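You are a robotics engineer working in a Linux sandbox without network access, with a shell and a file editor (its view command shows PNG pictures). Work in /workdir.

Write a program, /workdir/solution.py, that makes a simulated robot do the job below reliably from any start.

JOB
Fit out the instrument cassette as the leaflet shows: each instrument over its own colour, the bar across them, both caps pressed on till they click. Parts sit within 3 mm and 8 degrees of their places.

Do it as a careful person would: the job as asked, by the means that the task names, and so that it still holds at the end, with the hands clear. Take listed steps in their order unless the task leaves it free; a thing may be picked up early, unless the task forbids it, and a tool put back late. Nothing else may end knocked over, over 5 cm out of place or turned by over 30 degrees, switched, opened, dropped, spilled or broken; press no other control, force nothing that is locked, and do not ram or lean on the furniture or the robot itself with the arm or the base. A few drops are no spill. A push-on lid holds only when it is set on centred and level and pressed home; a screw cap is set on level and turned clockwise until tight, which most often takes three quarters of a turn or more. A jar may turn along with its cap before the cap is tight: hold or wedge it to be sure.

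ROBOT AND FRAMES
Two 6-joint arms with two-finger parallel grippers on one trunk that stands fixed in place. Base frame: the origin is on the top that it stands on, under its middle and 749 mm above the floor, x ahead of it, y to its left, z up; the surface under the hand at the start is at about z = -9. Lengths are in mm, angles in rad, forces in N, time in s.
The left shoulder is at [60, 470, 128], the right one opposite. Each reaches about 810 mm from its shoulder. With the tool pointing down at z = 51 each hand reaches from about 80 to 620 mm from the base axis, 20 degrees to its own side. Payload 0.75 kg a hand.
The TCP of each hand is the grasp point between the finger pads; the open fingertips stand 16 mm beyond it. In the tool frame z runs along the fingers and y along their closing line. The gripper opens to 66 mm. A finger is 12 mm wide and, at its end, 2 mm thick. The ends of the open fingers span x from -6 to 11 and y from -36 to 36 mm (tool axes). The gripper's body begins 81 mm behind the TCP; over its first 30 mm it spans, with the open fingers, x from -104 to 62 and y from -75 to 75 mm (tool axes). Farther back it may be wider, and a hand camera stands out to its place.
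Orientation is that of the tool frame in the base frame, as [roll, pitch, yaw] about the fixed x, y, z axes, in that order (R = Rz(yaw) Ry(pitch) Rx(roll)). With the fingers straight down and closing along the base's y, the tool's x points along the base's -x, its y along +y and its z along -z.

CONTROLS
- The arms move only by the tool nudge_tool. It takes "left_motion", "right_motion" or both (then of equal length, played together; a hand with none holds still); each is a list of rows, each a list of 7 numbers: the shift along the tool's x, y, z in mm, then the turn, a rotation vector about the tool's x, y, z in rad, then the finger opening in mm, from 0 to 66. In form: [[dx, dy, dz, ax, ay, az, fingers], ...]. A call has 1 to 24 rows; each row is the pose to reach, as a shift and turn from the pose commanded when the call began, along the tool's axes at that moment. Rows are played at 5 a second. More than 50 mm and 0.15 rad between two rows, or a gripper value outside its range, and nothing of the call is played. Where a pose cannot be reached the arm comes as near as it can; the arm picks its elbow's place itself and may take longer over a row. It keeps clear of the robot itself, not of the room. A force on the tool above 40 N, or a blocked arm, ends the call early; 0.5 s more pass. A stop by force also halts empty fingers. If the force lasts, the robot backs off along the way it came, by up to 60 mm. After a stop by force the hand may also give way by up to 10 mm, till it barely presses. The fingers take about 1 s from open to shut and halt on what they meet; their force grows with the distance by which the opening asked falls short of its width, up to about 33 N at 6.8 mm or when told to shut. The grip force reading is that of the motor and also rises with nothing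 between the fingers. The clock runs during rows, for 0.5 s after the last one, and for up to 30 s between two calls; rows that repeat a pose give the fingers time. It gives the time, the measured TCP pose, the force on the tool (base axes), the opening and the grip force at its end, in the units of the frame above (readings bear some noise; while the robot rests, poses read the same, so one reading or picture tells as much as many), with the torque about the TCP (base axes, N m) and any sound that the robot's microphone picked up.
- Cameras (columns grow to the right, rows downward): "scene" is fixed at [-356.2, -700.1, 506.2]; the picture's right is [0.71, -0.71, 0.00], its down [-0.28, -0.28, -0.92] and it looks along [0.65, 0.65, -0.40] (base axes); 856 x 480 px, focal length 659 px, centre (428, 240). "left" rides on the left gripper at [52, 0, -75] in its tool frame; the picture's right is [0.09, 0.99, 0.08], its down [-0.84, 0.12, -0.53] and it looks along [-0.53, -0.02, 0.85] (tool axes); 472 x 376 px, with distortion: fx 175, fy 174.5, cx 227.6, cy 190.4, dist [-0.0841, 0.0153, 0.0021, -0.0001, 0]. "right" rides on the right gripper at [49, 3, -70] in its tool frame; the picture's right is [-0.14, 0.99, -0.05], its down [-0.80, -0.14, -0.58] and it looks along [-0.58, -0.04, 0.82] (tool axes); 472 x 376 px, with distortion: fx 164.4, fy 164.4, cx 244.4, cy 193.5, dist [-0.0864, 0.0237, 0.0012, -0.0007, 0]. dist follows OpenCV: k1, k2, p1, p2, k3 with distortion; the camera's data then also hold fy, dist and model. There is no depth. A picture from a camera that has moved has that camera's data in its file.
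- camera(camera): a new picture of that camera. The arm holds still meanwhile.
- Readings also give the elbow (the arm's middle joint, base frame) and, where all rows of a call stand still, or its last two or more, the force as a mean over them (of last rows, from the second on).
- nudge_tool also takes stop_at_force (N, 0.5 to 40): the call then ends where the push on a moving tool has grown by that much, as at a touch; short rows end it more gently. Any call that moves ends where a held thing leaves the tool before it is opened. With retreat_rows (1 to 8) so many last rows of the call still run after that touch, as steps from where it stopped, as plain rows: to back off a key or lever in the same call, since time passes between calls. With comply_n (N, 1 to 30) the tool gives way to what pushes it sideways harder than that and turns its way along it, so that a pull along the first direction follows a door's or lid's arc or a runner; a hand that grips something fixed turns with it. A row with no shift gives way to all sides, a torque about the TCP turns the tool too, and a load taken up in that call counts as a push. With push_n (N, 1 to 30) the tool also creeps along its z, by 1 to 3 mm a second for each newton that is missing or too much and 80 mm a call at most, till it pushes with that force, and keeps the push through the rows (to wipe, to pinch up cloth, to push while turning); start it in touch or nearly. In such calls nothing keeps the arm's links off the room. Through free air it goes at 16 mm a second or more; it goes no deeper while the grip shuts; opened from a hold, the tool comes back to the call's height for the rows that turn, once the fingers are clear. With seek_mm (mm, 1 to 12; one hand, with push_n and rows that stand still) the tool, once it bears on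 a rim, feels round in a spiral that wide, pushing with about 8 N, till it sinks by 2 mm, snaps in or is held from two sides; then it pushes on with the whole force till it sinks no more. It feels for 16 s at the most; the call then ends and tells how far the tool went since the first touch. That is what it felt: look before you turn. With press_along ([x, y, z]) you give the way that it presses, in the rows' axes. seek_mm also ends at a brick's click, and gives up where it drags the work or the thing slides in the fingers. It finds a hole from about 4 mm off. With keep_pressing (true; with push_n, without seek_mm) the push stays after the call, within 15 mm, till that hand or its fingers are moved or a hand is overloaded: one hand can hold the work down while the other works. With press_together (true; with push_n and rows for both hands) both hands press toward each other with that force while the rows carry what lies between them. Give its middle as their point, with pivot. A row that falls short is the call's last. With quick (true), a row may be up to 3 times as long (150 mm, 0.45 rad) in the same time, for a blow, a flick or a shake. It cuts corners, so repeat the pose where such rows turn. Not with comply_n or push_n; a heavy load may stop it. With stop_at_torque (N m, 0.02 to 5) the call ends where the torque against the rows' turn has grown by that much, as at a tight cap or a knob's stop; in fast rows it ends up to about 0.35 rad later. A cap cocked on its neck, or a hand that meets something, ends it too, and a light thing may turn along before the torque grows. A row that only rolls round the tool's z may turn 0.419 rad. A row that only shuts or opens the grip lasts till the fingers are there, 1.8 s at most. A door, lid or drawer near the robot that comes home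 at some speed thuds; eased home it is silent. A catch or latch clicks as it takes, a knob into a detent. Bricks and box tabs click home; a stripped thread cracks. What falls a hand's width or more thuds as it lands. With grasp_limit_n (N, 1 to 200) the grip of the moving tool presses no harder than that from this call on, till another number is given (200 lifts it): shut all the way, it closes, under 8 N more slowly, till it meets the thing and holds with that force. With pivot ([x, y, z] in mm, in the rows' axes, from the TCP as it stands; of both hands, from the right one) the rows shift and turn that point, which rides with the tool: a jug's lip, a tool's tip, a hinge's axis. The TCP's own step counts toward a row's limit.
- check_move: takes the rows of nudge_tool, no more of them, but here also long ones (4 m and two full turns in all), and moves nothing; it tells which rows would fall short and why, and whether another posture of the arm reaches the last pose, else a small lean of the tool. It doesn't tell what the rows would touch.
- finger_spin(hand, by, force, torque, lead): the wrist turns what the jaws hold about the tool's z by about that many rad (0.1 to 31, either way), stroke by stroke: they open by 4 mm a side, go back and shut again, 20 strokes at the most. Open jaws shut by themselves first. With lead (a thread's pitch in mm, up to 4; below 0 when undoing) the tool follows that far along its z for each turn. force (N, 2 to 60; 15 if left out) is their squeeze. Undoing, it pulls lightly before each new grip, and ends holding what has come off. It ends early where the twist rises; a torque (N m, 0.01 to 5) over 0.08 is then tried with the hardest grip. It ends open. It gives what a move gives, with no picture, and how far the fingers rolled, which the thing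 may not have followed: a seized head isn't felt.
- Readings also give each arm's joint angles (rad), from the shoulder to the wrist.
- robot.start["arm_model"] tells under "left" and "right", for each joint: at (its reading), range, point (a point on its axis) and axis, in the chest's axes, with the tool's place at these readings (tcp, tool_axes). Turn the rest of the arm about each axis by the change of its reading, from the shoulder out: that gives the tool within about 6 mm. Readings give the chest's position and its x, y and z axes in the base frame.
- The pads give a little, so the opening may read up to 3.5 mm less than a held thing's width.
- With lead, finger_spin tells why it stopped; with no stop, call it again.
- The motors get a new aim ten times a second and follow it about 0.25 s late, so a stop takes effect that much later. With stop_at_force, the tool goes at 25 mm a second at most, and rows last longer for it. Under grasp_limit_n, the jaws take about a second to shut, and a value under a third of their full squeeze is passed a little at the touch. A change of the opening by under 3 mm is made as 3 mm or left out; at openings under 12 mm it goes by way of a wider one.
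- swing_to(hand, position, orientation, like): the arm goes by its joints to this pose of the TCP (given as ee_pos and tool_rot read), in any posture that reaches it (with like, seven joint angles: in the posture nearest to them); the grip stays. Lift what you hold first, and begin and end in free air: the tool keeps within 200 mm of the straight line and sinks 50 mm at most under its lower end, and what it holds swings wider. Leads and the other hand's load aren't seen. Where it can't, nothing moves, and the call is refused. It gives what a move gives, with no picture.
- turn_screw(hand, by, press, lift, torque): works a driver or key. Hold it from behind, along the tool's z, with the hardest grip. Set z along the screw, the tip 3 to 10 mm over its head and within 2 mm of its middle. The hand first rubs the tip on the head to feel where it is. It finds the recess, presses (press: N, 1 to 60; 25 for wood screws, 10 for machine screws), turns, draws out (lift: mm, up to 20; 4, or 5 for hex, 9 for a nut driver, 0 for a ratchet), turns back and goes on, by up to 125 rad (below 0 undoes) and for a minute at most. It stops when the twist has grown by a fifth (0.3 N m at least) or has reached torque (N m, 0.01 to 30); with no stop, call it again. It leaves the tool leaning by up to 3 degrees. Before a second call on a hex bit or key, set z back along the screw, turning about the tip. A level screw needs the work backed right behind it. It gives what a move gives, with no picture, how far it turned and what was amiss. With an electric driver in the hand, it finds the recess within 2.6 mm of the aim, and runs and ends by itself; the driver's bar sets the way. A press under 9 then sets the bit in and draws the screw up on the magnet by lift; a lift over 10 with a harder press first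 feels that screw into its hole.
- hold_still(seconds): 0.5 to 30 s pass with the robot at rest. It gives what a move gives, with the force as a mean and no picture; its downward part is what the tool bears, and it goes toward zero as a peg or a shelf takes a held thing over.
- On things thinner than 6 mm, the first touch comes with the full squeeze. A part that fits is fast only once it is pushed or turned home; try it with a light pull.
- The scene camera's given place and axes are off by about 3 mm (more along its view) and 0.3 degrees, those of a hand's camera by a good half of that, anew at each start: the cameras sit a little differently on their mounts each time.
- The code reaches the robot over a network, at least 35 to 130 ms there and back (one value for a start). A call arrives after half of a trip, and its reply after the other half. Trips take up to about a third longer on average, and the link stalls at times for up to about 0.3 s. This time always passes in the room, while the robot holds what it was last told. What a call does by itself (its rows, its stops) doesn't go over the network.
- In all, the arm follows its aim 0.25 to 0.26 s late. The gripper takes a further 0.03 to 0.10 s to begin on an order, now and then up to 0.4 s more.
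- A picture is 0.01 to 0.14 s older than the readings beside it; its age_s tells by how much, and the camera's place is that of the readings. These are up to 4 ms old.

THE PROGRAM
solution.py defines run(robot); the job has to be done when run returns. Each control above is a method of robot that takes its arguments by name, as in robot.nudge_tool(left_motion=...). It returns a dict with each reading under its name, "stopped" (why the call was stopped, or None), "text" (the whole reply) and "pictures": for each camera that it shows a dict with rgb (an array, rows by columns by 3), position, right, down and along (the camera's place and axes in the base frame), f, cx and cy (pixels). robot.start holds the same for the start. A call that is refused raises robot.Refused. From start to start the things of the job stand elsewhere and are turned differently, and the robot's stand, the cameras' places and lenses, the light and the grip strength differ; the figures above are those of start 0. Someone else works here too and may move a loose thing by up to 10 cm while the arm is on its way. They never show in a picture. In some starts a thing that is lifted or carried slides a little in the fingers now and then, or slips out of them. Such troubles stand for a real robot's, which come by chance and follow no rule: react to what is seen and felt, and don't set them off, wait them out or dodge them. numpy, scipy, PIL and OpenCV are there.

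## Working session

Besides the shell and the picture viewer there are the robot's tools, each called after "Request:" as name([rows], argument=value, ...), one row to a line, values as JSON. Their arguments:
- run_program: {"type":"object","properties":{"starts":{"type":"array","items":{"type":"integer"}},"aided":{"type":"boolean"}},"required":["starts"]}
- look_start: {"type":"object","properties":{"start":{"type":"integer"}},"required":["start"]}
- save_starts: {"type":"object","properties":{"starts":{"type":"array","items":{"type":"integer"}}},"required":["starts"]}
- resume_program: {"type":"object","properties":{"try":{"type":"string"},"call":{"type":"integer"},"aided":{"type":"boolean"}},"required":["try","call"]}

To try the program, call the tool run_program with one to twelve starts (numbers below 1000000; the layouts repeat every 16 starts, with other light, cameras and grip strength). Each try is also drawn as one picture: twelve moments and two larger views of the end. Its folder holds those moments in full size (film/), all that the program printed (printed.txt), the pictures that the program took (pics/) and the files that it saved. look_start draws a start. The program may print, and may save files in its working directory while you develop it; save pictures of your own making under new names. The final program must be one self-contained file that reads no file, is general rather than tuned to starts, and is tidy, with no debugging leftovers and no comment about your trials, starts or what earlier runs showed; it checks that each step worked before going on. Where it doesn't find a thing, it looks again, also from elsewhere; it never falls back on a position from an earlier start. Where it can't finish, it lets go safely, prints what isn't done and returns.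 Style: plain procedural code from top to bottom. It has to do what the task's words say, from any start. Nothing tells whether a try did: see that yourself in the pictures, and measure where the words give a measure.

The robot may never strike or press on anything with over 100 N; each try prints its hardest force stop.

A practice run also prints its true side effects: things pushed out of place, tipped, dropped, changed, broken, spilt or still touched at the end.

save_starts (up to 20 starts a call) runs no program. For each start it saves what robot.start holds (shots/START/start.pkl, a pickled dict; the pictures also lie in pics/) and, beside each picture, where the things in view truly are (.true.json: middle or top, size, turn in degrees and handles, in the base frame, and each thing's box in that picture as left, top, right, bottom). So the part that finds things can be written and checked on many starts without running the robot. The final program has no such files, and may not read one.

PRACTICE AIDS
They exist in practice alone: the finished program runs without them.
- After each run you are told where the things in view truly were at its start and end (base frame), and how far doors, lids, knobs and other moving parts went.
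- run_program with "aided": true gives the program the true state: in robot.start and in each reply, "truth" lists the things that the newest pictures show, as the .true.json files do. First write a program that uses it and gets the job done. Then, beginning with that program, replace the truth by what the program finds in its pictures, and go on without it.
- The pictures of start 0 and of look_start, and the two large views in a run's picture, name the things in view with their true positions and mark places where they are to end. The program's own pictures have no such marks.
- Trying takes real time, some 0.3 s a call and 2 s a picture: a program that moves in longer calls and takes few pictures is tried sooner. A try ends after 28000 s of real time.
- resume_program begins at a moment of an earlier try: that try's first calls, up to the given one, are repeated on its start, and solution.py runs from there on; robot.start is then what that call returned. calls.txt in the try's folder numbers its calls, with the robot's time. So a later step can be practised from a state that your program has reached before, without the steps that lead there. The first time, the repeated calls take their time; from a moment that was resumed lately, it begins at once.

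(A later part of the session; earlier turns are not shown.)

```bash
cd /workdir && cat src/55_outline.py src/60_parts.py
```

```text
# ---------------------------------------------------------------- measuring a part

def size_of(kind):
    return np.multiply(KINDS[kind].size, WORLD["scale"])


def middle_of(kind, place):
    return apply(place, size_of(kind) * (0, 0, 0.5))


def circle(radius, x=0, z=0):
    ring = radius * np.exp(2j * np.pi * np.arange(24) / 24)
    return np.c_[x + ring.real, ring.imag, np.full(24, z)]


def shape_of(kind):
    """The corners of a part's convex pieces, and those of the rims that show on its top."""
    size, rims = KINDS[kind].size, []
    if kind in INSTRUMENTS:
        sections = (-54, 2.5), (-47, 5.5), (47, 5.5), (54, 2.5)
        solids = [np.vstack([circle(radius, 5.5, x)[:, ::-1] for x, radius in sections])]
    elif kind == "comb":
        teeth = [(x, 13, 8) for x in TEETH] + [(x, 7.8, 3) for x in (-88.4, 88.4)]
        solids = [box((*size[:2], 9.3))] + [
            np.vstack([box((foot, size[1], 17), (x, 0, 0)), box((top, *size[1:]), (x, 0, 0))])
            for x, foot, top in teeth]
    elif kind == "pot":
        solids, rims = [np.vstack([circle(14, z=0.5), circle(14, z=32)])], [circle(11.5, z=size[2])]
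    elif kind == "cap":
        solids, rims = [np.vstack([circle(9.8), circle(9.6, z=size[2])])], [circle(9.5, z=size[2])]
    elif kind == "dispenser":
        solids, rims = [box(size)], [box(size)[1::2], circle(7.5, z=size[2])]
    else:
        solids, rims = [box(size)], [circle(4.3, x, size[2]) for x in (-104, 104) if kind == "bar"]
    return [[corners * WORLD["scale"] for corners in group] for group in (solids, rims)]


def outline(kind, place, eye):
    """Points on a part's edges as seen from eye, the edges' directions, and which are on rims."""
    def shadow(points):
        offsets = apply(place, points) - eye
        return offsets[:, :2] @ (1, 1j) * (place[2, 3] - eye[2]) / np.minimum(offsets[:, 2], -1)

    solids, rims = shape_of(kind)
    rims = [rim for rim in rims if apply(inverse(place), eye)[2] > rim[0, 2] + 30]
    borders, points, directions = [], [], []
    for corners in solids + rims:
        flat = shadow(corners)
        border = corners[cv2.convexHull(np.float32([flat.real, flat.imag]).T, returnPoints=False)[:, 0]]
        sides = np.roll(border, -1, axis=0) - border
        starts = np.r_[0, np.cumsum(abs(shadow(border + sides) - shadow(border)))]
        spots = np.interp(np.arange(0.7, starts[-1], max(1.5, starts[-1] / 400)), starts, range(len(starts)))
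        index = spots.astype(int)
        directions.append(sides[index] / length(sides[index])[:, None])
        points.append(border[index] + sides[index] * (spots - index)[:, None])
        borders.append(shadow(border))
    on_rim = np.concatenate([np.full(len(group), i >= len(solids)) for i, group in enumerate(points)])
    points, directions = np.vstack(points), np.vstack(directions)
    outside = shadow(points) - 0.8j * np.exp(1j * np.angle(shadow(points + directions) - shadow(points)))
    shows = np.ones(len(points), bool)
    for border in borders[:len(solids)]:
        shows &= np.any(((outside[:, None] - border) * (np.roll(border, -1) - border).conj()).imag < 0, axis=1)
    shows |= on_rim
    return points[shows], directions[shows], on_rim[shows]


def find_edges(picture, kind, place, reach, floor):
    """For the points on a part's edges that are in view above floor, the best match in reach."""
    to_camera = inverse(picture["view"]) @ place
    points, directions, on_rim = outline(kind, place, picture["view"][:3, 3])
    pixels = project(picture, apply(to_camera, points))
    normals = (project(picture, apply(to_camera, points + 0.1 * directions)) - pixels)[:, ::-1] * (-1, 1)
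    normals /= length(normals)[:, None] + 1e-9
    span = np.maximum(reach * picture["f"] / length(apply(to_camera, points)), 1.5)[:, None]
    steps = np.arange(-np.ceil(span.max()) - 1.5, np.ceil(span.max()) + 2, 0.5)
    lines = pixels[:, None] + normals[:, None] * steps[:, None]
    colours, free = sample(picture["colour"], lines), sample(picture["free"], lines) > 0.9

    # Coloured and grey parts stand out in a known way. At rims and round white parts any change counts.
    profile = colours @ KINDS[kind].contrast - 5 * (kind in GREY) * np.maximum(np.ptp(colours, axis=2), 0.1)
    shades = np.log(np.maximum(colours, 0) + 0.2) @ SHADES
    any_change = on_rim[:, None] | (kind in WHITE)
    drop = np.where(any_change, length(shades[:, :-3] - shades[:, 3:]), profile[:, :-3] - profile[:, 3:])
    drop, steps = drop * (free[:, :-3] & free[:, 3:]), steps[:-3] + 0.75
    best = (drop / (1 + (steps / span) ** 4))[:, 1:-1].argmax(1) + 1
    before, peak, after = (drop[np.arange(len(best)), best + i] for i in (-1, 0, 1))
    offsets = steps[best] + np.clip(0.25 * (after - before) / (abs(2 * peak - before - after) + 1e-9), -0.5, 0.5)
    seen = np.all(free[:, len(steps) // 2 - 1:len(steps) // 2 + 4], axis=1) & (points[:, 2] > floor)
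    seen &= ~on_rim | (reach <= 3)
    return {"picture": picture, "points": points[seen], "normals": normals[seen], "strength": peak[seen],
            "pixels": (pixels + normals * offsets[:, None])[seen], "at_end": abs(directions[seen, 0]) < 0.95}


def find_bar_holes(picture, place, reach):
    """Weighty matches for the holes of a bar on the table, whose outline merges with its shadow."""
    span, inner = np.arange(-reach - 11, reach + 11, 0.25), np.s_[32:-32, 32:-32]
    for hole in np.multiply(MARKS["bar"], [(1, 1, 1), (-1, 1, 1)]) * WORLD["scale"]:
        pixels = project(picture, apply(inverse(picture["view"]) @ place, hole + np.dstack(np.meshgrid(span, span, 0))))
        light = log_light(picture, pixels)
        dark = (cv2.GaussianBlur(light, (0, 0), 16) - cv2.GaussianBlur(light, (0, 0), 8))[inner]
        if sample(picture["free"], pixels[inner]).min() > 0.9:
            yield {"picture": picture, "points": np.tile(hole, (200, 1)), "normals": np.tile(np.eye(2), (100, 1)),
                   "strength": np.full(200, 0.8 * dark.max()), "pixels": pixels[inner].reshape(-1, 2)[dark.argmax()],
                   "at_end": np.ones(200, bool)}


def fit_part(pictures, kind, place, spread, reaches=(6, 3, 1.5), frame=None, floor=-1):
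    """Fit a part's pose, free by spread about a frame (a level one by default), to its edges.

    Returns the pose and its support: the share of the edges in view that show sharply.
    """
    frame = levelled(place) if frame is None else frame
    offset, x = inverse(frame) @ place, np.zeros(7)
    for reach in reaches:
        edges = [find_edges(picture, kind, place, reach, floor) for picture in pictures]
        if kind == "bar" and upright(place) and abs(place[2, 3]) < 1:
            edges += [hole for picture in pictures for hole in find_bar_holes(picture, place, reach)]
        weights = np.clip(np.concatenate([edge["strength"] for edge in edges]) / SHARP_EDGE, 0.01, 1)
        if len(weights) < 12:
            return place, 0

        def misfit(x):
            moved, misses = frame @ pose(x[:3], x[3:6]) @ offset, []
            for edge in edges:
                pixels = project(edge["picture"], apply(inverse(edge["picture"]["view"]) @ moved, edge["points"]))
                misses.append(((pixels - edge["pixels"]) * edge["normals"]).sum(1) + x[6])
            return np.concatenate(misses) * weights / 0.4

        x = solve(misfit, np.r_[spread, 0.1] + 1e-6, 3, x)
        place = frame @ pose(x[:3], x[3:6]) @ offset
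    sharp = weights ** 2 * (abs(misfit(x)) < 2.2 * weights)
    at_end = np.concatenate([edge["at_end"] for edge in edges])
    WORLD["edges"] = edges, x, misfit(x)  #DBG
    return place, np.mean([sharp[group].sum() / (group.sum() + 1) for group in (at_end, ~at_end)])


# ---------------------------------------------------------------- finding the parts

def likeness(colours, kind):
    """How much each of these balanced colours looks like a kind of part, from 0 to 1."""
    hue, saturation, value = cv2.split(cv2.cvtColor(np.maximum(colours, 0), cv2.COLOR_RGB2HSV))
    _, hues, saturations, values, _ = KINDS[kind]
    hue = (hue - np.mean(hues) + 180) % 360 + np.mean(hues) - 180
    misses = ((hue - np.clip(hue, *hues)) * np.maximum(saturation, 0.15) / 3,
              (saturation - np.clip(saturation, *saturations)) / (0.02 + 0.12 * np.clip(saturation, *saturations)),
              (value / np.clip(value + 1e-3, *values) - 1) / 0.15)
    return np.exp(-sum(miss ** 2 for miss in misses)).astype(np.float32)


def overhead_views(pictures, grid):
    """For each picture, its colours at the points of a grid and how well it sees them."""
    views = []
    for picture in pictures:
        pixels = project(picture, apply(inverse(picture["view"]), grid))
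        away = picture["view"][:3, 3] - grid
        weight = (sample(picture["free"], pixels) > 0.9) * (away[..., 2] / length(away)) ** 5
        views.append((sample(picture["colour"], pixels), weight))
    return views


def extent(kind, place, margin=0):
    """The corners of a box round a part, an instrument's tips included."""
    size = (158, 12, 11) if kind in INSTRUMENTS else np.add(KINDS[kind].size, (0, 0, 13 * (kind == "bur holder")))
    return apply(place, box(np.multiply(size, WORLD["scale"]) + 2 * margin, (0, 0, -margin)))


def best_matches(alike, clutter, size):
    """Score, cell and yaw of the best spots that are alike over this size and clear around it."""
    cells = np.argwhere(alike - 0.8 * cv2.GaussianBlur(clutter, (0, 0), size[1] / 2) > 0.25)[:, ::-1]
    cells = np.r_[cells[::1 + len(cells) // 6000], [(0, 0)]]
    along, (end, side) = np.linspace(-1, 1, 12), size[:2] / 2 + 7
    middle = along * (size[0] / 2 - size[1] / 4)
    lines = np.r_[middle + 1j * (size[1] / 2 - 3.5) * (-1) ** np.arange(12),
                  middle + 1j * side, middle - 1j * side, 2j * along + end, 2j * along - end] / MAP_CELL
    yaws, scores = np.arange(0, np.pi, 6 / size[0]), []
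    for probes in np.outer(np.exp(1j * yaws), lines):
        probes = cells[:, None] + np.c_[probes.real, probes.imag]
        around = sample(clutter, probes[:, 12:]).reshape(-1, 2, 2, 12).mean(3).max(2)
        scores.append(sample(alike, probes[:, :12]).mean(1) - around @ (0.6, 0.2))
    yaws, scores, matches = yaws[np.argmax(scores, axis=0)], np.max(scores, axis=0), []
    while scores.max() > 0.15 and len(matches) < 6:
        best = scores.argmax()
        matches.append((scores[best], cells[best], yaws[best]))
        away = (cells - cells[best]) @ (1, 1j) * np.exp(-1j * yaws[best]) * MAP_CELL
        scores[(abs(away.real) < end) & (abs(away.imag) < side)] = 0
    return matches


def vacancy(xs, ys, taken):
    """A map over this grid that is 0 under the taken hulls and 1 elsewhere."""
    vacant = np.ones((len(ys), len(xs)), np.float32)
    for hull in taken:
        cv2.fillConvexPoly(vacant, cv2.convexHull(np.int32((np.array(hull)[:, :2] - (xs[0], ys[0])) / MAP_CELL)), 0)
    return vacant


def spot_parts(pictures, kinds, taken, least):
    """Kind and pose of those of these parts that show well enough on the table, off the taken hulls."""
    xs, ys = np.arange(10, 720, MAP_CELL), np.arange(-560, 720, MAP_CELL)
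    views = {z: overhead_views(pictures, np.dstack(np.meshgrid(xs, ys, z))) for z in (11, 21)}
    found = []
    for kind in sorted(kinds, key=list(KINDS).index):
        size, vacant = size_of(kind), vacancy(xs, ys, taken + [extent(*part, 4) for part in found])
        foot = RACK_HEIGHT * WORLD["scale"] * (kind in INSTRUMENTS)
        colours, weights = zip(*views[11 if foot + size[2] < 22 else 21])
        shares = np.float32(weights / (sum(weights) + 0.02))
        clutter = alike = sum(likeness(c, kind) * share for c, share in zip(colours, shares))
        if kind in ("bar", "dispenser", "cap"):
            gaudy = sum((np.ptp(c, axis=2) > 0.3 * c.max(2)) * share for c, share in zip(colours, shares))
            clutter = np.maximum(alike, 1.3 * gaudy)
        candidates, neighbours = [], [place[:3, 3] for other, place in found if other in INSTRUMENTS]
        for score, (i, j), yaw in best_matches(alike * vacant, clutter, size):
            place = pose((xs[i], ys[j], foot), (0, 0, yaw))
            best = [k for k in np.argsort(-shares[:, j, i])[:3] if shares[k, j, i] > 0]
            place = best_fit([pictures[best[0]]], kind, nearby(kind, place), freedom(kind, place))[0]
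            fits = [fit_part([pictures[k]], kind, place, freedom(kind, place)) for k in best]
            support = np.average([fit[1] for fit in fits], weights=shares[best, j, i])
            if kind == "black" and neighbours:
                support *= 1 - 0.3 * (length(np.array(neighbours) - place[:3, 3]).min() > 150)
            candidates.append((score ** 0.5 * support, max(fits, key=lambda fit: fit[1])[0]))
        score, place = max(candidates, key=lambda candidate: candidate[0], default=(0, None))
        note("spot", kind, *["%.2f@%d,%d" % (c[0], *c[1][:2, 3]) for c in sorted(candidates, key=lambda c: -c[0])[:3]])  #DBG
        if score > least:
            found.append((kind, right_way_round(pictures, kind, place) if kind in INSTRUMENTS else place))
    return found


def nearby(kind, place):
    """Poses round a rough one, close enough together for a fit to start from."""
    if kind in LONG:
        return [place @ pose((x, 0, 0)) for x in (0, -12, 12, -25, 25)]
    yaws = (0,) if kind in ROUND else (0, 0.5, -0.5)
    return [pose(place[:3, 3] + (x, y, 0), (0, 0, yaw)) @ pose(-place[:3, 3]) @ place
            for x, y in ((0, 0), (6, 0), (-6, 0), (0, 6), (0, -6)) for yaw in yaws]


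def best_fit(pictures, kind, guesses, spread):
    """The best pose and its support among fits that start from these guesses."""
    best = guesses[0], 0
    for guess in guesses:
        best = max(best, fit_part(pictures, kind, guess, spread), key=lambda fit: fit[1])
        if best[1] > 0.88:
            break
    return best


def freedom(kind, place):
    """How far the shift and turn of a part that lies at rest may differ from a rough guess."""
    if kind in INSTRUMENTS:
        return 10, 10, 0.1, 0, 0.003, 0.2
    return 10, 10, 0.05, 0, 0, 0.2 * (kind not in ROUND or abs(place[2, 2]) < 0.9)


def off_ground(kind, place):
    """How high a part's lowest point is above the table or the cassette's floor."""
    inside = np.all(abs(middle_of(kind, inverse(WORLD["cassette"]) @ place)[:2]) < (144, 89))
    return apply(place, np.vstack(shape_of(kind)[0]))[:, 2].min() - FLOOR_HEIGHT * inside


def tumbled(kind, place, quarters):
    """A pose turned about the part's middle by so many quarter turns about its x and y axes."""
    middle = pose(size_of(kind) * (0, 0, 0.5))
    return place @ middle @ pose(turn=np.pi / 2 * np.r_[quarters, 0]) @ inverse(middle)


def fit_at_rest(pictures, kind, guesses):
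    """The best pose and its support near these guesses, on the ground or else on top of something."""
    fits, reaches = [], (9, 6, 3, 1.5)
    for guess in guesses:
        gap, spread = off_ground(kind, guess), freedom(kind, guess)
        if gap < 6:
            fits.append((*fit_part(pictures, kind, raised(guess, -gap), spread, reaches), 0.06))
        if gap > 0:
            roll, pitch = 0.02 * (kind not in (*INSTRUMENTS, "bar")), 0.1 if kind in LONG else 0.02
            frame = pose(middle_of(kind, guess), (0, 0, yaw_of(guess)))
            place, support = fit_part(pictures, kind, guess, (8, 8, 5, roll, pitch, spread[5]), reaches, frame)
            fits.append((place, support * (off_ground(kind, place) > -3), 0))
    return max(fits, key=lambda fit: fit[1] + fit[2])[:2]


def mark_contrast(pictures, kind, place):
    """How clearly the hole, ring or burs that mark one face of a part show where this pose has them."""
    mark, contrasts = np.multiply(MARKS[kind], WORLD["scale"]), []
    for picture in pictures:
        eye = apply(inverse(place), picture["view"][:3, 3]) - mark
        across = (1, 0, 0) if kind == "bur holder" else np.cross(eye, (0, 0, 1)) / length(eye[:2])
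        line = mark + np.outer(np.linspace(-0.38, 0.38, 21) * size_of(kind)[1], across)
        pixels = project(picture, apply(inverse(picture["view"]) @ place, line[None]))
        if eye[2] * np.sign(mark[2] - 1) > 0.25 * length(eye) and sample(picture["free"], pixels).min() > 0.9:
            contrasts.append(np.ptp(log_light(picture, pixels)))
    return np.mean(contrasts) if contrasts else 0.28 * (kind not in ("bar", "bur holder"))


def how_it_lies(pictures, kind, rough, taken):
    """Pose and support of a part near a rough pose but off the taken hulls, on any face and on top of anything."""
    xs, ys = middle_of(kind, rough)[:2, None] + np.arange(-190, 190, MAP_CELL)
    size, guesses = size_of(kind), [levelled(rough)]
    changes = [pose((x, 0, 0)) for x in (0, 15, -15)] if kind in LONG else [pose(turn=(0, 0, 0.8 * i)) for i in range(4)]
    faces = [(0, 0), (1, 0), (2, 0), (3, 0)] if kind == "comb" else [(0, 0), (1, 0), (0, 1)]
    faces = faces[:1 if kind in INSTRUMENTS else None if kind in ("comb", "bur holder") else 2]
    for z in (7, 17, 27, 37):
        views = overhead_views(pictures, np.dstack(np.meshgrid(xs, ys, z)))
        alike = np.float32(sum(likeness(c, kind) * (w > 0) for c, w in views) / (sum(w > 0 for _, w in views) + 0.01))
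        for _, (i, j), yaw in best_matches(alike * vacancy(xs, ys, taken), alike, size)[:2]:
            place = pose((xs[i], ys[j], z - size[2] / 2), (0, 0, yaw))
            guesses += [tumbled(kind, place @ change, face) for change in changes for face in faces]
    place, support = fit_at_rest(pictures, kind, guesses)
    if kind not in MARKS:
        return place, support

    # Several faces give much the same outline; the marked one tells them apart.
    turns = [(0, 0), (2, 0), (1, 0), (3, 0), (0, 1), (0, 3)][:{"bar": 4, "dispenser": 6}.get(kind, 2)]
    place = max((tumbled(kind, place, turn) for turn in turns), key=lambda copy: mark_contrast(pictures, kind, copy))
    place, again = fit_at_rest(pictures, kind, [place])
    return place, max(support, again)


def right_way_round(pictures, kind, place):
    """An instrument's pose, turned end for end if its steel tips show that it lies that way."""
    if kind == "red":
        tips = np.r_[72 + 6 * np.exp(1j * np.r_[0.7:2.4:10j, -0.7:-2.4:10j]), -77:-68:6j]
    else:
        bends = TIPS.get(kind, BENT_TIP)
        tips = np.concatenate([np.linspace(a, b, 8) for a, b in zip(bends, bends[1:])])
        tips = np.r_[tips, -tips.conj()]
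    plane = np.dstack(np.meshgrid(np.arange(-90, 90, 0.5), np.arange(-16, 16, 0.5), 5.5)) * WORLD["scale"]
    spots = 2 * (np.outer((1, -1), tips) + 90 + 16j)
    votes = np.zeros(2)
    for picture in pictures:
        pixels = project(picture, apply(inverse(picture["view"]) @ place, plane))
        light = log_light(picture, pixels)
        lines = abs(light - cv2.GaussianBlur(light, (0, 0), 3))
        seen = cv2.erode(sample(picture["free"], pixels), np.ones((15, 15))) > 0.9
        votes += sample((np.minimum(lines, 0.15) - 0.015) * seen, np.dstack([spots.real, spots.imag])).mean(1)
    note("way", kind, 100 * votes)  #DBG
    return place @ pose(turn=(0, 0, np.pi * votes.argmax()))
```

```bash
cd /workdir && cat src/65_plan.py src/68_look.py
```

```text
# ---------------------------------------------------------------- planning

def grips_of(kind):
    """Ways to hold a part: cost, fingertips' place on it, yaw of the hand, width held."""
    size, ways = size_of(kind), (0, np.pi)
    if kind in INSTRUMENTS:
        return [(abs(x) / 30, (x, 0, -2.5), yaw, size[1]) for x in (0, -12, 12, -23, 23) for yaw in ways]
    if kind == "comb":
        return [(abs(x * np.cos(yaw) + 2) / 10 - 1.1, (x * WORLD["scale"], 0, 8), yaw, size[1]) for x in TEETH for yaw in ways]
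    if kind == "bar":
        return [(abs(x - 39) / 25, (-x * np.cos(yaw), 0, 4), yaw, size[1]) for x in TEETH for yaw in ways]
    if kind == "bur holder":
        return [(1.5 * (i % 2), (0, 0, 12), i * np.pi / 2, size[1 - i % 2]) for i in range(4)]
    count, height = {"dispenser": (4, 12), "pot": (12, 13), "cap": (12, 3)}[kind]
    return [(0, (0, 0, height), 2 * np.pi * i / count, size[1]) for i in range(count)]


def turned_copies(kind, place):
    """The poses in which a part looks the same as in this one."""
    count = 1 if kind in INSTRUMENTS else {"dispenser": 4, "pot": 12, "cap": 12}.get(kind, 2)
    return [place @ pose(turn=(0, 0, 2 * np.pi * i / count)) for i in range(count)]


def overlook(hand, part, tool, shift=(0, 0, 0)):
    """A free pose, as like this one of the tool as may be, from which its camera takes in a part."""
    middle, size = middle_of(part["kind"], part["place"]), size_of(part["kind"])[0]
    aims = [pose(middle - tool[:3, 3]) @ tool]
    aims += [pointing_down(middle, yaw_of(tool) + np.pi + turn, (lean, 0))
             for turn in (0, 0.7, -0.7, 1.5, -1.5, 3.1) for lean in (0, -0.35)]
    best = None, -np.inf
    for (rank, aim), share in itertools.product(enumerate(aims), (1, 0.6, 0.2)):
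        wanted = aim @ pose(np.multiply(shift, share) + (0.25 * size - 20, 0, -90 - 0.3 * size))
        stand = drawn_in(hand, wanted)
        merit = min(clearance(hand, stand, WIDE_OPEN), 10) - length(stand[:3, 3] - wanted[:3, 3]) / 20
        best = max(best, (stand, merit + 4 * share - 0.5 * rank + 100 * reachable(hand, stand)), key=lambda b: b[1])
        if best[1] > 113.5 - 0.5 * rank:
            break
    return best[0]


def strain(hand, tool, opening, least=-4):
    """The cost of being near joint limits or obstacles at a pose and above it; inf if too near."""
    joints = np.array([joints_for(hand, raised(tool, height)) for height in (0, 60)])
    margin = np.minimum(joints - JOINT_LOW, JOINT_HIGH - joints).min()
    if margin < 0.07:
        return np.inf
    room = min(clearance(hand, raised(tool, height), opening) for height in (0, 8, 16, 30))
    if room < least:
        return np.inf
    return 6 * max(0, 0.35 - margin) + 0.15 * max(0, 8 - room) + 2 * max(0, 1.5 - room)


def robot_agrees(hand, poses, opening):
    """Whether the robot, which keeps clear of its own body, would go through these poses."""
    if "robot" not in WORLD: return True  #DBG
    knots = [joints_for(hand, tool) for tool in poses]
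    path = [*np.linspace(ARMS[hand]["command"], knots[0], 6)[1:], *knots[1:]]
    reply = WORLD["robot"].check_move(**rows_for(hand, path, opening))
    if reply.get(hand + " hand would fall short"): note("refused", reply["text"][:120])  #DBG
    return not reply.get(hand + " hand would fall short")


def upright_options(part):
    """Ways to come at an upright part: cost, the tool's pose on it before and after gripping, width, gap.

    A part that is not a rod tips to follow fingers that lean sideways.
    """
    rod = part["kind"] in INSTRUMENTS
    for (cost, spot, yaw, width), pitch, lean in itertools.product(grips_of(part["kind"]), PITCHES, LEANS):
        tips = pointing_down(np.add(spot, (0, 0, 5 * abs(pitch) + max(0, 1 - apply(part["place"], spot)[2]))), yaw)
        back, pivot = pose(turn=(0, pitch, 0)) @ pose((0, 0, -TCP_TO_TIP)), 8 * rod
        leaning = (raised(tips, 0.4 * width * abs(lean) * (not rod))
                   @ pose((0, 0, -pivot), (lean, 0, 0)) @ pose((0, 0, pivot)) @ back)
        cost += 5 * pitch ** 2 + 1.5 * max(0, -pitch) + (5 * abs(lean) if rod else 9 * abs(lean) ** 0.5)
        yield {"cost": cost, "approach": leaning, "grip": leaning if rod else tips @ back,
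               "width": width, "gap": PICK_GAP, "rest": pose()}


def righting_options(part):
    """Ways to take up a part that has fallen over and rest it on an edge, from where it tips toward upright.

    The hand leans one way to grip and the other way to let go. A long part that cannot be
    gripped lengthwise is rolled over sideways.
    """
    kind, size, place = part["kind"], size_of(part["kind"]), part["place"]
    corners = np.vstack(shape_of(kind)[0])
    by_tooth = kind == "comb" and place[2, 2] > -0.6
    spots = [np.multiply((x, 0, 16.5), WORLD["scale"]) for x in TEETH[1:5]] if by_tooth else [size * (0, 0, 0.5)]
    for spot, quarter in itertools.product(spots, range(4)):
        base = pointing_down(spot, quarter * np.pi / 2)
        if kind in LONG and not by_tooth:
            tips = inverse(place) @ pointing_down(apply(place, spot) + (0, 0, 3), yaw_of(place) + np.pi * (quarter // 2))
            swings = [(tips, (0.78 * (-1) ** quarter, 0, 0), 0)]
        elif abs((place @ base)[2, 1]) < 0.4 and (quarter % 2 or not by_tooth):
            plumb = np.arctan2(-(place @ base)[2, 0], -(place @ base)[2, 2])
            swings = [(base @ pose(turn=(0, plumb - np.sign(plumb) * lean, 0)),
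                       (0, np.sign(plumb) * min(1.25 - lean, abs(plumb) - lean, 0.8), 0), 20 * (lean - 0.6) ** 2)
                      for lean in (0, 0.25, 0.45, 0.6, 0.75)]
        else:
            continue
        for tips, turn, cost in swings:
            grip = tips @ pose((0, 0, 3 - TCP_TO_TIP))
            rest = pointing_down((0, 0, 0)) @ pose(turn=turn) @ inverse(grip)
            rest = pose(turn=(0, 0, -yaw_of(rest))) @ pose(-middle_of(kind, rest)) @ rest
            width = 13 * WORLD["scale"] if by_tooth else np.ptp(apply(inverse(grip), corners)[:, 1])
            yield {"cost": cost + abs(spot[0]) / 10, "approach": grip, "grip": grip, "width": width,
                   "gap": NARROW_GAP if by_tooth else PICK_GAP, "rest": raised(rest, -apply(rest, corners)[:, 2].min())}


def plan_move(part, places):
    """The best way for one hand to take a part to one of these poses, or None. Fresh grips are preferred."""
    best, targets = {"cost": np.inf}, [copy for place in places for copy in turned_copies(part["kind"], place)]
    options = list(upright_options(part) if upright(part["place"]) else righting_options(part))
    for option, tried in itertools.product(options, part["tried"]):
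        option["cost"] += 2 * (length((option["grip"] - tried)[:3, :3].ravel()) < 0.3)
    options += [dict(option, gap=NARROW_GAP, cost=option["cost"] + 3) for option in options]
    for option, hand in itertools.product(sorted(options, key=lambda option: option["cost"]), SIDES):
        if option["cost"] > best["cost"] - 0.3:
            break
        pick, opening = part["place"] @ option["approach"], option["width"] + option["gap"]
        cost = option["cost"] + strain(hand, pick, opening)
        if cost >= best["cost"] - 0.05:
            continue
        costs = [cost + strain(hand, target @ option["rest"] @ option["grip"], option["width"] + RELEASE_GAP,
                               least=-min(len(part["tried"]), 3)) for target in targets]
        if min(costs) < best["cost"] - 0.05 and robot_agrees(hand, [raised(pick, 60), pick], opening):
            best = dict(option, part=part, hand=hand, cost=min(costs), target=targets[np.argmin(costs)] @ option["rest"])
    return best if "hand" in best else None


def free_places(part, near):
    """A few poses on the bare table with room all round the part, as near to a point as there are."""
    hulls = [ConvexHull(np.array(hull)[:, :2]) for hull in occupied(but=part) + WORLD["rails"]]
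    spots, places = itertools.product(range(160, 450, 20), range(-320, 401, 20)), []
    for spot in sorted(spots, key=lambda spot: length(np.subtract(spot, near))):
        if len(places) < 12 and all(length(place[:2, 3] - spot) > 70 for place in places):
            for yaw in np.arange(4) * np.pi / 4 if size_of(part["kind"])[0] > 30 else (0, np.pi / 4):
                line = apply(pose((*spot, 0), (0, 0, yaw)), keel(part["kind"]))[:, :2]
                if all((line @ hull.equations[:, :2].T + hull.equations[:, 2]).max(1).min() > 42 for hull in hulls):
                    places.append(pose((*spot, 0), (0, 0, yaw)))
    return places


def plan_step(part, seat):
    """A move that takes a part into a seat or else to a handier place on the table, or None."""
    note_obstacles(but=part)
    target = WORLD["cassette"] @ seat
    plan = upright(part["place"]) and plan_move(part, [target])
    if plan:
        return dict(plan, seat=inverse(WORLD["cassette"]) @ plan["target"])
    plan = plan_move(part, free_places(part, target[:2, 3] - (170, 0)))
    return plan and dict(plan, seat=None, cost=plan["cost"] + 30)


# ---------------------------------------------------------------- looking

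def table_views(variant):
    """Pictures of the whole table from both hands. Each variant has stations of its own."""
    pictures = []
    for hand, side in SIDES.items():
        take_turn(hand)
        stations = [(300, 400, -1.9 if side > 0 else 2.9), (220, 230, 3.3), (220, 130, 2.6),
                    (320, 120, 0), (420, 270, 0), (440, 380, -0.5 if side > 0 else 0)]
        for x, y, yaw in stations:
            station = pointing_down((x, (y - 35 * variant) * side, 230 - 25 * abs(variant)), -yaw * side)
            travel(hand, drawn_in(hand, station), WIDE_OPEN)
            pictures.append(look(hand))
        park(hand)
        pictures.append(look(hand))
    return pictures


def survey(kinds):
    """Note where these parts lie, looking again from elsewhere for any that do not show."""
    for variant, least in ((0, 0.45), (1, 0.4), (-1, 0.25)):
        missing = collections.Counter(kinds) - collections.Counter(part["kind"] for part in WORLD["parts"])
        if missing:
            pictures = table_views(variant)
            found = spot_parts(pictures, missing.elements(), occupied(), least)
            WORLD["parts"] += [{"kind": kind, "place": place, "support": 0.85, "tried": []} for kind, place in found]
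    WORLD.update(rails=rack_rails(WORLD["parts"]), walls=find_walls(pictures[:len(pictures) // 2]))
    LOG.append(("world", pickle.dumps({k: WORLD[k] for k in ("rails", "walls", "parts", "leaflets")})))  #DBG


def track_cassette(picture):
    """Update the cassette's pose, and that of all in it, from a picture; whether it showed."""
    view = locate_cassette(picture)
    if view is not None:
        seen = picture["view"] @ inverse(view)
        note("cassette", picture["id"], picture["votes"], picture["fit"], (inverse(WORLD["cassette"]) @ seen)[:3, 3], 1000 * turn_of(inverse(WORLD["cassette"]) @ seen))  #DBG
        WORLD["cassette"] = seen
        for part in WORLD["parts"]:
            if "seat" in part:
                part["place"] = seen @ part["seat"]
    else: note("no cassette", picture["id"])  #DBG
    return view is not None


def find_cassette(hand):
    """See from above where the cassette is now."""
    for x, y in ((-40, 50), (-40, 130), (-40, -30), (-110, 50)):
        stand = pointing_down(WORLD["cassette"][:3, 3] + (x, y * SIDES[hand], 120))
        travel(hand, drawn_in(hand, stand), WIDE_OPEN)
        if track_cassette(look(hand)):
            return
    raise RuntimeError("the cassette was not found")


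def view_of(part, hand, tool, shift=(0, 0, 0)):
    travel(hand, overlook(hand, part, tool, shift), WIDE_OPEN)
    return look(hand)


def ring_views(kind, place):
    """Pictures of a part's place from four sides, taken by the nearer hand."""
    middle = middle_of(kind, place)
    hand = "left" if middle[1] > 0 else "right"
    tools = [pointing_down(middle, yaw_of(place) + quarter * np.pi / 2) for quarter in range(4)]
    take_turn(hand)
    return [view_of({"kind": kind, "place": place}, hand, tool, (100 - 0.25 * size_of(kind)[0], 0, 0))
            for tool in sorted(tools, key=lambda tool: joints_for(hand, tool)[5])]


def look_over(part, hand, tool):
    """Measure a loose part from above."""
    kind, picture = part["kind"], view_of(part, hand, tool)
    place, support = best_fit([picture], kind, nearby(kind, part["place"]), freedom(kind, part["place"]))
    note("over", picture["id"], (inverse(part["place"]) @ place)[:3, 3], support)  #DBG
    LOG.append(("fit", picture["id"], kind, place, "over"))  #DBG
    if support < min(0.7, part["support"] - 0.15 - 0.15 * (not upright(place))):
        raise Setback(f"the {kind} is not where it was")
    part["place"] = place


def examine(kind, rough, taken):
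    """Pose, support and pictures of a part near a rough pose; one that lies well off it gets a second look."""
    for _ in range(2):
        pictures = ring_views(kind, rough)
        place, support = how_it_lies(pictures, kind, rough, taken)
        note("lies", pictures[0]["id"], place[:3, 3], place[2, :3], support)  #DBG
        LOG.extend(("fit", picture["id"], kind, place, "lies", rough) for picture in pictures)  #DBG
        if support < 0.4 or length(place[:3, 3] - rough[:3, 3]) < (120 if support > 0.85 else 60):
            break
        rough = place
    return place, support, pictures


def sightings(kind, last, taken):
    """Rough poses at which a part may lie: its last one, then whatever looks like it on the table."""
    yield last
    for variant in (0, 1):
        pictures, refuted = table_views(variant), []
        for _ in range(3):
            for _, rough in spot_parts(pictures, [kind], taken + refuted, 0.15):
                yield rough
                refuted.append(extent(kind, rough, 3))


def find_again(part):
    """Search for a part that has been moved or has fallen, and note how it lies; whether it sits in its seat."""
    kind, last, seat, finds = part["kind"], part["place"], part.pop("seat", None), []
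    taken = fixtures() + [extent(other["kind"], other["place"]) for other in WORLD["parts"]
                          if other is not part and (other["kind"] == kind or other["kind"] in WHITE and kind in WHITE)]
    for rough in sightings(kind, last, taken):
        finds.append(examine(kind, rough, taken))
        place, support, pictures = max(finds, key=lambda find: find[1])
        if support > (0.5 if seat is not None and length(place[:3, 3] - last[:3, 3]) < 25 else 0.75 - 0.1 * (kind == "bar")):
            break
    if support < 0.5:
        raise RuntimeError(f"the {kind} was not found")
    if kind in INSTRUMENTS and length(place[:3, 3] - last[:3, 3]) > 25:
        place = right_way_round(pictures, kind, place)
    elif kind in INSTRUMENTS and place[:3, 0] @ last[:3, 0] < 0:
        place = place @ pose(turn=(0, 0, np.pi))
    part.update(place=place, support=support)
    if seat is not None and kind != "cap" and sits(kind, place, seat):
        part["seat"] = seat
    return "seat" in part
```

```bash
cd /workdir && cat src/70_handle.py src/90_run.py; cat build.py; cat dev/droptest.txt
```

```text
# ---------------------------------------------------------------- handling

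def measure_held(hand, gain):
    """Measure how the part sits in the fingers, if that raises its support by gain; return the picture."""
    load, picture = ARMS[hand]["load"], look(hand)
    kind, tool = load["part"]["kind"], picture["tool"]
    unmasked = dict(picture, free=np.pad(np.ones(np.subtract(picture["free"].shape, 6), np.float32), 3))
    unmasked["free"][int(picture["cy"] + 0.6 * picture["fy"]):] = 0
    spread = 1, 0.3, 1, 0.03 * (kind not in INSTRUMENTS), 0.025, 0.015 * (kind not in ROUND)
    before = fit_part([unmasked], kind, tool @ load["held"], np.zeros(6), (1,))[1]
    place, support = fit_part([unmasked], kind, tool @ load["held"], spread, (3, 1.5, 1), tool @ pose((0, 0, TCP_TO_TIP - 2)))
    note("held", picture["id"], WORLD["edges"][1][:6] * (1, 1, 1, 1000, 1000, 1000), float(before), support)  #DBG
    if support > max(before + gain, 0.4):
        note("changed")  #DBG
        load["held"] = inverse(tool) @ place
    LOG.append(("fit", picture["id"], kind, tool @ load["held"], "held"))  #DBG
    return picture


def pick_up(plan):
    """Grip a part as planned and lift it."""
    hand, part, width = plan["hand"], plan["part"], plan["width"]
    kind, pick = part["kind"], part["place"] @ plan["approach"]
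    hover = extent(kind, part["place"])[:, 2].max() + 14 - tips_of(pick)[2]
    travel(hand, raised(pick, hover + 35))
    follow(hand, [raised(pick, hover)], width + plan["gap"])
    picture = look(hand)
    place, support = fit_part([picture], kind, part["place"], freedom(kind, part["place"]))
    note("near", picture["id"], (inverse(part["place"]) @ place)[:3, 3], support)  #DBG
    LOG.append(("fit", picture["id"], kind, place, "near"))  #DBG
    if support < 0.35:
        raise Setback(f"the {kind} has moved")
    part["place"], pick = place, place @ plan["approach"]
    part["tried"].append(plan["grip"])
    for height, tolerance in ((hover - 12, 2.5), (0, 1.8)):
        if settle(hand, raised(pick, height), tolerance)[2] > 2.5 * tolerance:
            raise Setback(f"the fingers did not get round the {kind}")
    set_fingers(hand, 0)
    note("grip", WORLD["reply"][hand + "_gripper_width"], width, (inverse(pick) @ tool_pose(hand))[:3, 3])  #DBG
    if not holds(hand, width):
        raise Setback(f"the fingers missed the {kind}")

    # The fingers have drawn the part onto their middle and squared it up.
    miss = inverse(tool_pose(hand)) @ pick
    held = pose(miss[:3, 3] * (1, 0, 1), turn_of(miss) * (0, 1, 0)) @ inverse(plan["grip"])
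    ARMS[hand]["load"] = {"part": part, "width": width, "held": held, "pick": pick}
    follow(hand, [raised(pick, height) for height in (15, max(CARRY_HEIGHT - place[2, 3], 40))], step=20, free=False)
    measure_held(hand, gain=-0.1)


def let_go(hand, tool):
    """Open the fingers a little and draw them back and up from this pose."""
    ARMS[hand]["load"], back = None, tool @ pose((0, 0, -15))
    opening = min(WORLD["reply"][hand + "_gripper_width"] + 1.5 + RELEASE_GAP, WIDE_OPEN)
    set_fingers(hand, ARMS[hand]["opening"] or opening)
    follow(hand, [drawn_in(hand, raised(back, height), margin=0.02) for height in (0, 48)], step=20)


def set_down(hand, tool):
    """Lower the held part till the tool has this pose or the fingers near the table, and let go."""
    load = ARMS[hand]["load"]
    fingers = apply(tool, hand_points(round(load["width"] + RELEASE_GAP))[0])
    tool = raised(tool, max(0, 2.5 - fingers[:, 2].min()))
    travel(hand, raised(tool, 60))
    follow(hand, [raised(tool, 10)], step=20, free=False)
    follow(hand, [raised(tool, -2)], step=6, free=False)
    load["part"]["place"] = tool @ load["held"]
    let_go(hand, tool)


def back_off(hand):
    """After a setback, put back what a hand still holds and get it clear of the table."""
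    load, tool, width = ARMS[hand]["load"], tool_pose(hand), WORLD["reply"][hand + "_gripper_width"]
    if load and width > 3:
        load["width"] = width + 1
        follow(hand, [drawn_in(hand, raised(tool, max(CARRY_HEIGHT + 15 - tips_of(tool)[2], 5)), margin=0.02)], step=20)
        set_down(hand, load["pick"])
    elif load or tips_of(tool)[2] < CARRY_HEIGHT:
        if load:
            load["part"]["place"] = pose((tool @ load["held"])[:3, 3] * (1, 1, 0))
        let_go(hand, tool)


def entry_height(kind):
    """How far above its seat a part first meets what guides it there."""
    heights = {"comb": RAIL_TOP, "bar": POST_TOP - BAR_SEAT, "cap": POST_TOP - CAP_SEAT}
    return heights.get(kind, 11 if kind in INSTRUMENTS else RIM_TOP) * WORLD["scale"]


def over_seat(hand, seat, height, offset=(0, 0)):
    """The tool pose that has the held part this high over a seat in the cassette."""
    return WORLD["cassette"] @ seat @ pose((*offset, height)) @ inverse(ARMS[hand]["load"]["held"])


def seat_miss(hand, seat):
    """How far the two ends of the held part are from their places in a seat."""
    load = ARMS[hand]["load"]
    ends = keel(load["part"]["kind"])[[0, -1]]
    return apply(inverse(WORLD["cassette"] @ seat) @ tool_pose(hand) @ load["held"], ends) - ends


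def line_up(hand):
    """Measure the held part and the cassette at once; how far the cassette has moved, nan if unseen."""
    before = cassette_box((288, 179, 0))
    seen = track_cassette(measure_held(hand, gain=0.12))
    return length(cassette_box((288, 179, 0)) - before).max() if seen else np.nan


def lower_into(hand, seat):
    """Set the held part down on its seat, again and again with a better aim till it goes in."""
    kind = ARMS[hand]["load"]["part"]["kind"]
    entry, aim = entry_height(kind), np.zeros(2)
    for attempt in range(12):
        follow(hand, [over_seat(hand, seat, entry + 8, aim)], step=20, free=attempt == 0)
        if attempt % 2 == 0 and line_up(hand) > 10:
            raise Setback("the cassette has moved")
        search = 0.5 * max(attempt - 3, 0) ** 0.5 * np.array([np.cos(2.4 * attempt), np.sin(2.4 * attempt)])
        follow(hand, [over_seat(hand, seat, height, aim + search) for height in (entry + 3, entry - 8)], step=6, free=False)
        miss = seat_miss(hand, seat)
        note("hop", attempt, aim + search, miss.ravel(), np.array(WORLD["reply"][hand + "_force"]))  #DBG
        aim = np.clip(aim - 0.4 * (miss.mean(0)[:2] - search), -3, 3)
        if miss[:, 2].mean() > entry - 3:
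            continue
        if kind != "cap":
            follow(hand, [over_seat(hand, seat, -3, aim + search)], step=6, free=False)
        if kind in LONG:
            line_up(hand)
        miss = seat_miss(hand, seat)
        note("down", miss.ravel(), np.array(WORLD["reply"][hand + "_force"]))  #DBG
        if miss[:, 2].max() < 6 and (kind not in INSTRUMENTS or abs(miss[0, 0]) < 1.3):
            return aim + search
    raise Setback(f"the {kind} does not go into its place")


def press_till_click(hand, clicks):
    """Press straight down, ever harder, till more than so many clicks have been heard."""
    start = tool_pose(hand)
    for depth in range(6, 37, 3):
        follow(hand, [raised(start, -depth)], step=4, free=False)
        sunk = start[2, 3] - tool_pose(hand)[2, 3]
        note("press", depth, (tool_pose(hand) - start)[:3, 3], np.array(WORLD["reply"][hand + "_force"]))  #DBG
        if WORLD["clicks"] > clicks or sunk > 9 or WORLD["reply"][hand + "_force"][2] > 33:
            break
    relax(hand)


def press_on_top(hand, part, tool, clicks):
    """Press a cap that sits loosely on its post home with the tips of the shut fingers."""
    tool = pose(apply(part["place"], size_of("cap") * (0, 0, 1)) - tips_of(tool)) @ tool
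    follow(hand, [raised(tool, 30)], 0)
    settle(hand, raised(tool, 10), 1.5)
    follow(hand, [tool], step=6, free=False)
    press_till_click(hand, clicks)
    follow(hand, [raised(tool, 50)], step=20)


def sits(kind, place, seat):
    """Whether a measured pose is that of a seat in the cassette."""
    misses = [inverse(WORLD["cassette"] @ seat) @ copy for copy in turned_copies(kind, place)]
    miss = max(misses, key=np.trace)
    shift, turn = middle_of(kind, miss) - middle_of(kind, pose()), turn_of(miss) * (1, 1, kind not in ROUND)
    return np.all(abs(shift) < (2.6, 2.6, 3.8)) and length(turn) < 0.12


def check_seated(hand, part, tool):
    """See from either side of a tool pose whether a part sits in its seat."""
    kind, pictures = part["kind"], [view_of(part, hand, tool, (0, 90 * side, 0)) for side in (-1, 1)]
    for picture in pictures:
        view = locate_cassette(picture)
        if view is not None:
            picture["view"] = WORLD["cassette"] @ view
        else: note("no cassette", picture["id"])  #DBG
    spread = 3, 3, 4, 0.005 * (kind not in INSTRUMENTS), 0.015, 0.05 * (kind not in ROUND)
    place, support = fit_part(pictures, kind, part["place"], spread, frame=raised(part["place"], 0.8 * size_of(kind)[2]),
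                              floor=entry_height(kind) if part["seat"][2, 3] < 1 else -1)
    LOG.extend(("fit", picture["id"], kind, place, "check") for picture in pictures)  #DBG
    note("check", picture["id"], WORLD["edges"][1][:6] * (1, 1, 1, 1000, 1000, 1000), support)  #DBG
    return support > 0.5 - 0.15 * (kind == "bar") and sits(kind, place, part["seat"])


def put_in(hand, seat):
    """Carry the held part to its seat in the cassette, set it in, let go and make sure that it sits."""
    part, clicks = ARMS[hand]["load"]["part"], WORLD["clicks"]
    for x, y, z in ((0, 0, 0), (0, 0, 20), (-30, 0, 20), (0, 30 * SIDES[hand], 20)):
        travel(hand, pose((x, y, z)) @ over_seat(hand, seat, CARRY_HEIGHT - seat[2, 3]))
        if line_up(hand) < 5:
            break
    else:
        raise Setback("the cassette is not where it was")
    aim = lower_into(hand, seat)
    if part["kind"] == "cap":
        press_till_click(hand, clicks)
    tool = over_seat(hand, seat, 0, aim)
    part["place"], part["seat"] = WORLD["cassette"] @ seat, seat
    let_go(hand, tool)
    if part["kind"] == "cap" and WORLD["clicks"] > clicks:
        return
    if not check_seated(hand, part, tool):
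        raise Setback(f"the {part['kind']} does not sit right")
    if part["kind"] == "cap":
        press_on_top(hand, part, tool, clicks)
        if WORLD["clicks"] == clicks:
            raise Setback("the cap has not clicked")


# ---------------------------------------------------------------- the job

def wake(robot):
    """Set up the state from the first readings, with rough guesses for what is still unseen."""
    WORLD.clear()
    WORLD.update(robot=robot, table=-5.0, scale=1.0, cassette=pose((340, 50, FLOOR_HEIGHT), (0, 0, -np.pi / 2)),
                 parts=[], walls=[], leaflets=[], rails=[], obstacles=[], clicks=0, working="left")
    for hand in SIDES:
        ARMS[hand] = {"opening": WIDE_OPEN, "load": None, "lag": JOINT_LAG.copy(), "errors": 0 * ARM_ERRORS,
                      "tints": np.ones((1, 3))}
    take_readings(robot.start, restart=True)
    for hand, arm in ARMS.items():
        arm["mount"] = inverse(forward_kinematics(hand, arm["joints"])) @ stated_pose(robot.start["pictures"][hand])


def leaflet_steps(colours):
    """The kinds of part and their seats in the cassette, in the order of the leaflet."""
    steps = [("comb", (SLOTS[3], y, 0)) for y in (COMB_ROW, -COMB_ROW)]
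    steps += [(kind, (x, 0, INSTRUMENT_SEAT)) for kind, x in zip(colours, SLOTS)]
    steps += [*POCKETS.items(), ("bar", (SLOTS[3], 0, BAR_SEAT))]
    steps += [("cap", (x, 0, CAP_SEAT)) for x in POSTS]
    return [(kind, pose(np.multiply(spot, WORLD["scale"]), (0, 0, np.pi / 2 * (kind in INSTRUMENTS))))
            for kind, spot in steps]


def prepare():
    """Calibrate the arms, find everything and return the steps to take."""
    for hand in SIDES:
        park(hand)
    steps = leaflet_steps(slot_colours(calibrate()))
    WORLD["leaflets"] = find_leaflets(np.vstack([look_ahead(hand) for hand in SIDES]))
    survey([kind for kind, _ in steps])
    return steps


def best_plan(parts, seat):
    """The best first move for getting one of these parts into a seat; its hand gets the table."""
    plans = [plan for part in parts for plan in [plan_step(part, seat)] if plan]
    if not plans:
        raise RuntimeError("the next part is out of reach" if parts else "the next part was not found")
    plan = min(plans, key=lambda plan: plan["cost"])
    note_obstacles(but=plan["part"])
    take_turn(plan["hand"])
    return plan


def fit_in(kind, seat):
    """Get a part of this kind into a seat. After a setback or a move on the table, look for it afresh."""
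    parts = [part for part in WORLD["parts"] if part["kind"] == kind and "seat" not in part]
    for attempt in range(10):
        note("====", kind)  #DBG
        try:
            if attempt:
                back_off(WORLD["working"])
                find_cassette(WORLD["working"])
                if find_again(parts[0]):
                    return
            plan = best_plan(parts, seat)
            parts = [plan["part"]]
            look_over(plan["part"], plan["hand"], plan["part"]["place"] @ plan["approach"])
            plan = best_plan(parts, seat)
            note("plan", plan["hand"], plan["cost"], plan["grip"][:3, 3], plan["approach"][:3, 2], plan["grip"][:3, 0])  #DBG
            pick_up(plan)
            if plan["seat"] is not None:
                return put_in(plan["hand"], plan["seat"])
            set_down(plan["hand"], plan["target"] @ inverse(ARMS[plan["hand"]]["load"]["held"]))
        except Setback as setback:
            print(round(WORLD["reply"]["time_s"]), end=" "); note("SETBACK", setback)  #DBG
            print(f"Trying again: {setback}")
    raise RuntimeError(f"the {kind} could not be fitted")


def retire():
    """Put down whatever is held and take both hands clear."""
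    for hand in sorted(SIDES, key=lambda hand: hand != WORLD["working"]):
        for _ in range(3):
            try:
                back_off(hand)
                park(hand)
                break
            except (Setback, WORLD["robot"].Refused) as setback:
                print(f"While clearing the hands: {setback}")


def run(robot):
    wake(robot)
    steps = leaflet_steps(INSTRUMENTS)
    try:
        steps = prepare()
        while steps:
            fit_in(*steps[0])
            steps.pop(0)
        print("The cassette is fitted out.")
    except (Setback, RuntimeError, robot.Refused) as trouble:
        print(f"Stopped, as {trouble}. Not fitted: {', '.join(kind for kind, _ in steps)}.")
    retire()


job = run  #DBG
def run(robot):  #DBG
    try: job(robot)  #DBG
    except Exception: print(traceback.format_exc()[-500:])  #DBG
    note("cpu", time.process_time())  #DBG
    pickle.dump(LOG, open("log.pkl", "wb"))  #DBG
    open("notes.txt", "w").write("".join("%.0f %s\n" % e[1:] for e in LOG if e[0] == "note"))  #DBG
import glob,sys,re
s=''.join(open(f).read() for f in sorted(glob.glob('/workdir/src/[0-9]*.py')))
open('/workdir/dev/sol.py','w').write(s)
if 'final' in sys.argv:
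    s=''.join(l for l in s.splitlines(True) if '#DBG' not in l); s=re.sub(r'\n{4,}','\n\n\n',s).rstrip()+'\n'
open('/workdir/solution.py','w').write(s)
# drop test
true_put_in, dropped = put_in, []
def put_in(hand, seat):
    part = ARMS[hand]["load"]["part"]
    if any(p is part for p in dropped) or part["kind"] in ("orange", "green", "purple", "blue"):
        return true_put_in(hand, seat)
    dropped.append(part)
    g = np.random.default_rng(int(WORLD["reply"]["time_s"] * 10))
    a, b = ARMS[hand]["command"], joints_for(hand, over_seat(hand, seat, CARRY_HEIGHT - seat[2, 3])) + ARMS[hand]["command"] - ARMS[hand]["joints"]
    u = g.uniform(0, 0.75)
    drive(hand, [a + u * (b - a)])
    drive(hand, [a + (u + 0.25) * (b - a)], ARMS[hand]["load"]["width"] + 12, step=20, rest=3)
true_fit_in = fit_in
def fit_in(kind, seat):
    try: true_fit_in(kind, seat)
    except RuntimeError as e: print("FAILED", e); back_off(WORLD["working"])
print = lambda *a, **k: None if "lost" in str(a) or "end" in k or "stopped" in str(a) else __import__("builtins").print(*a, **k)
```

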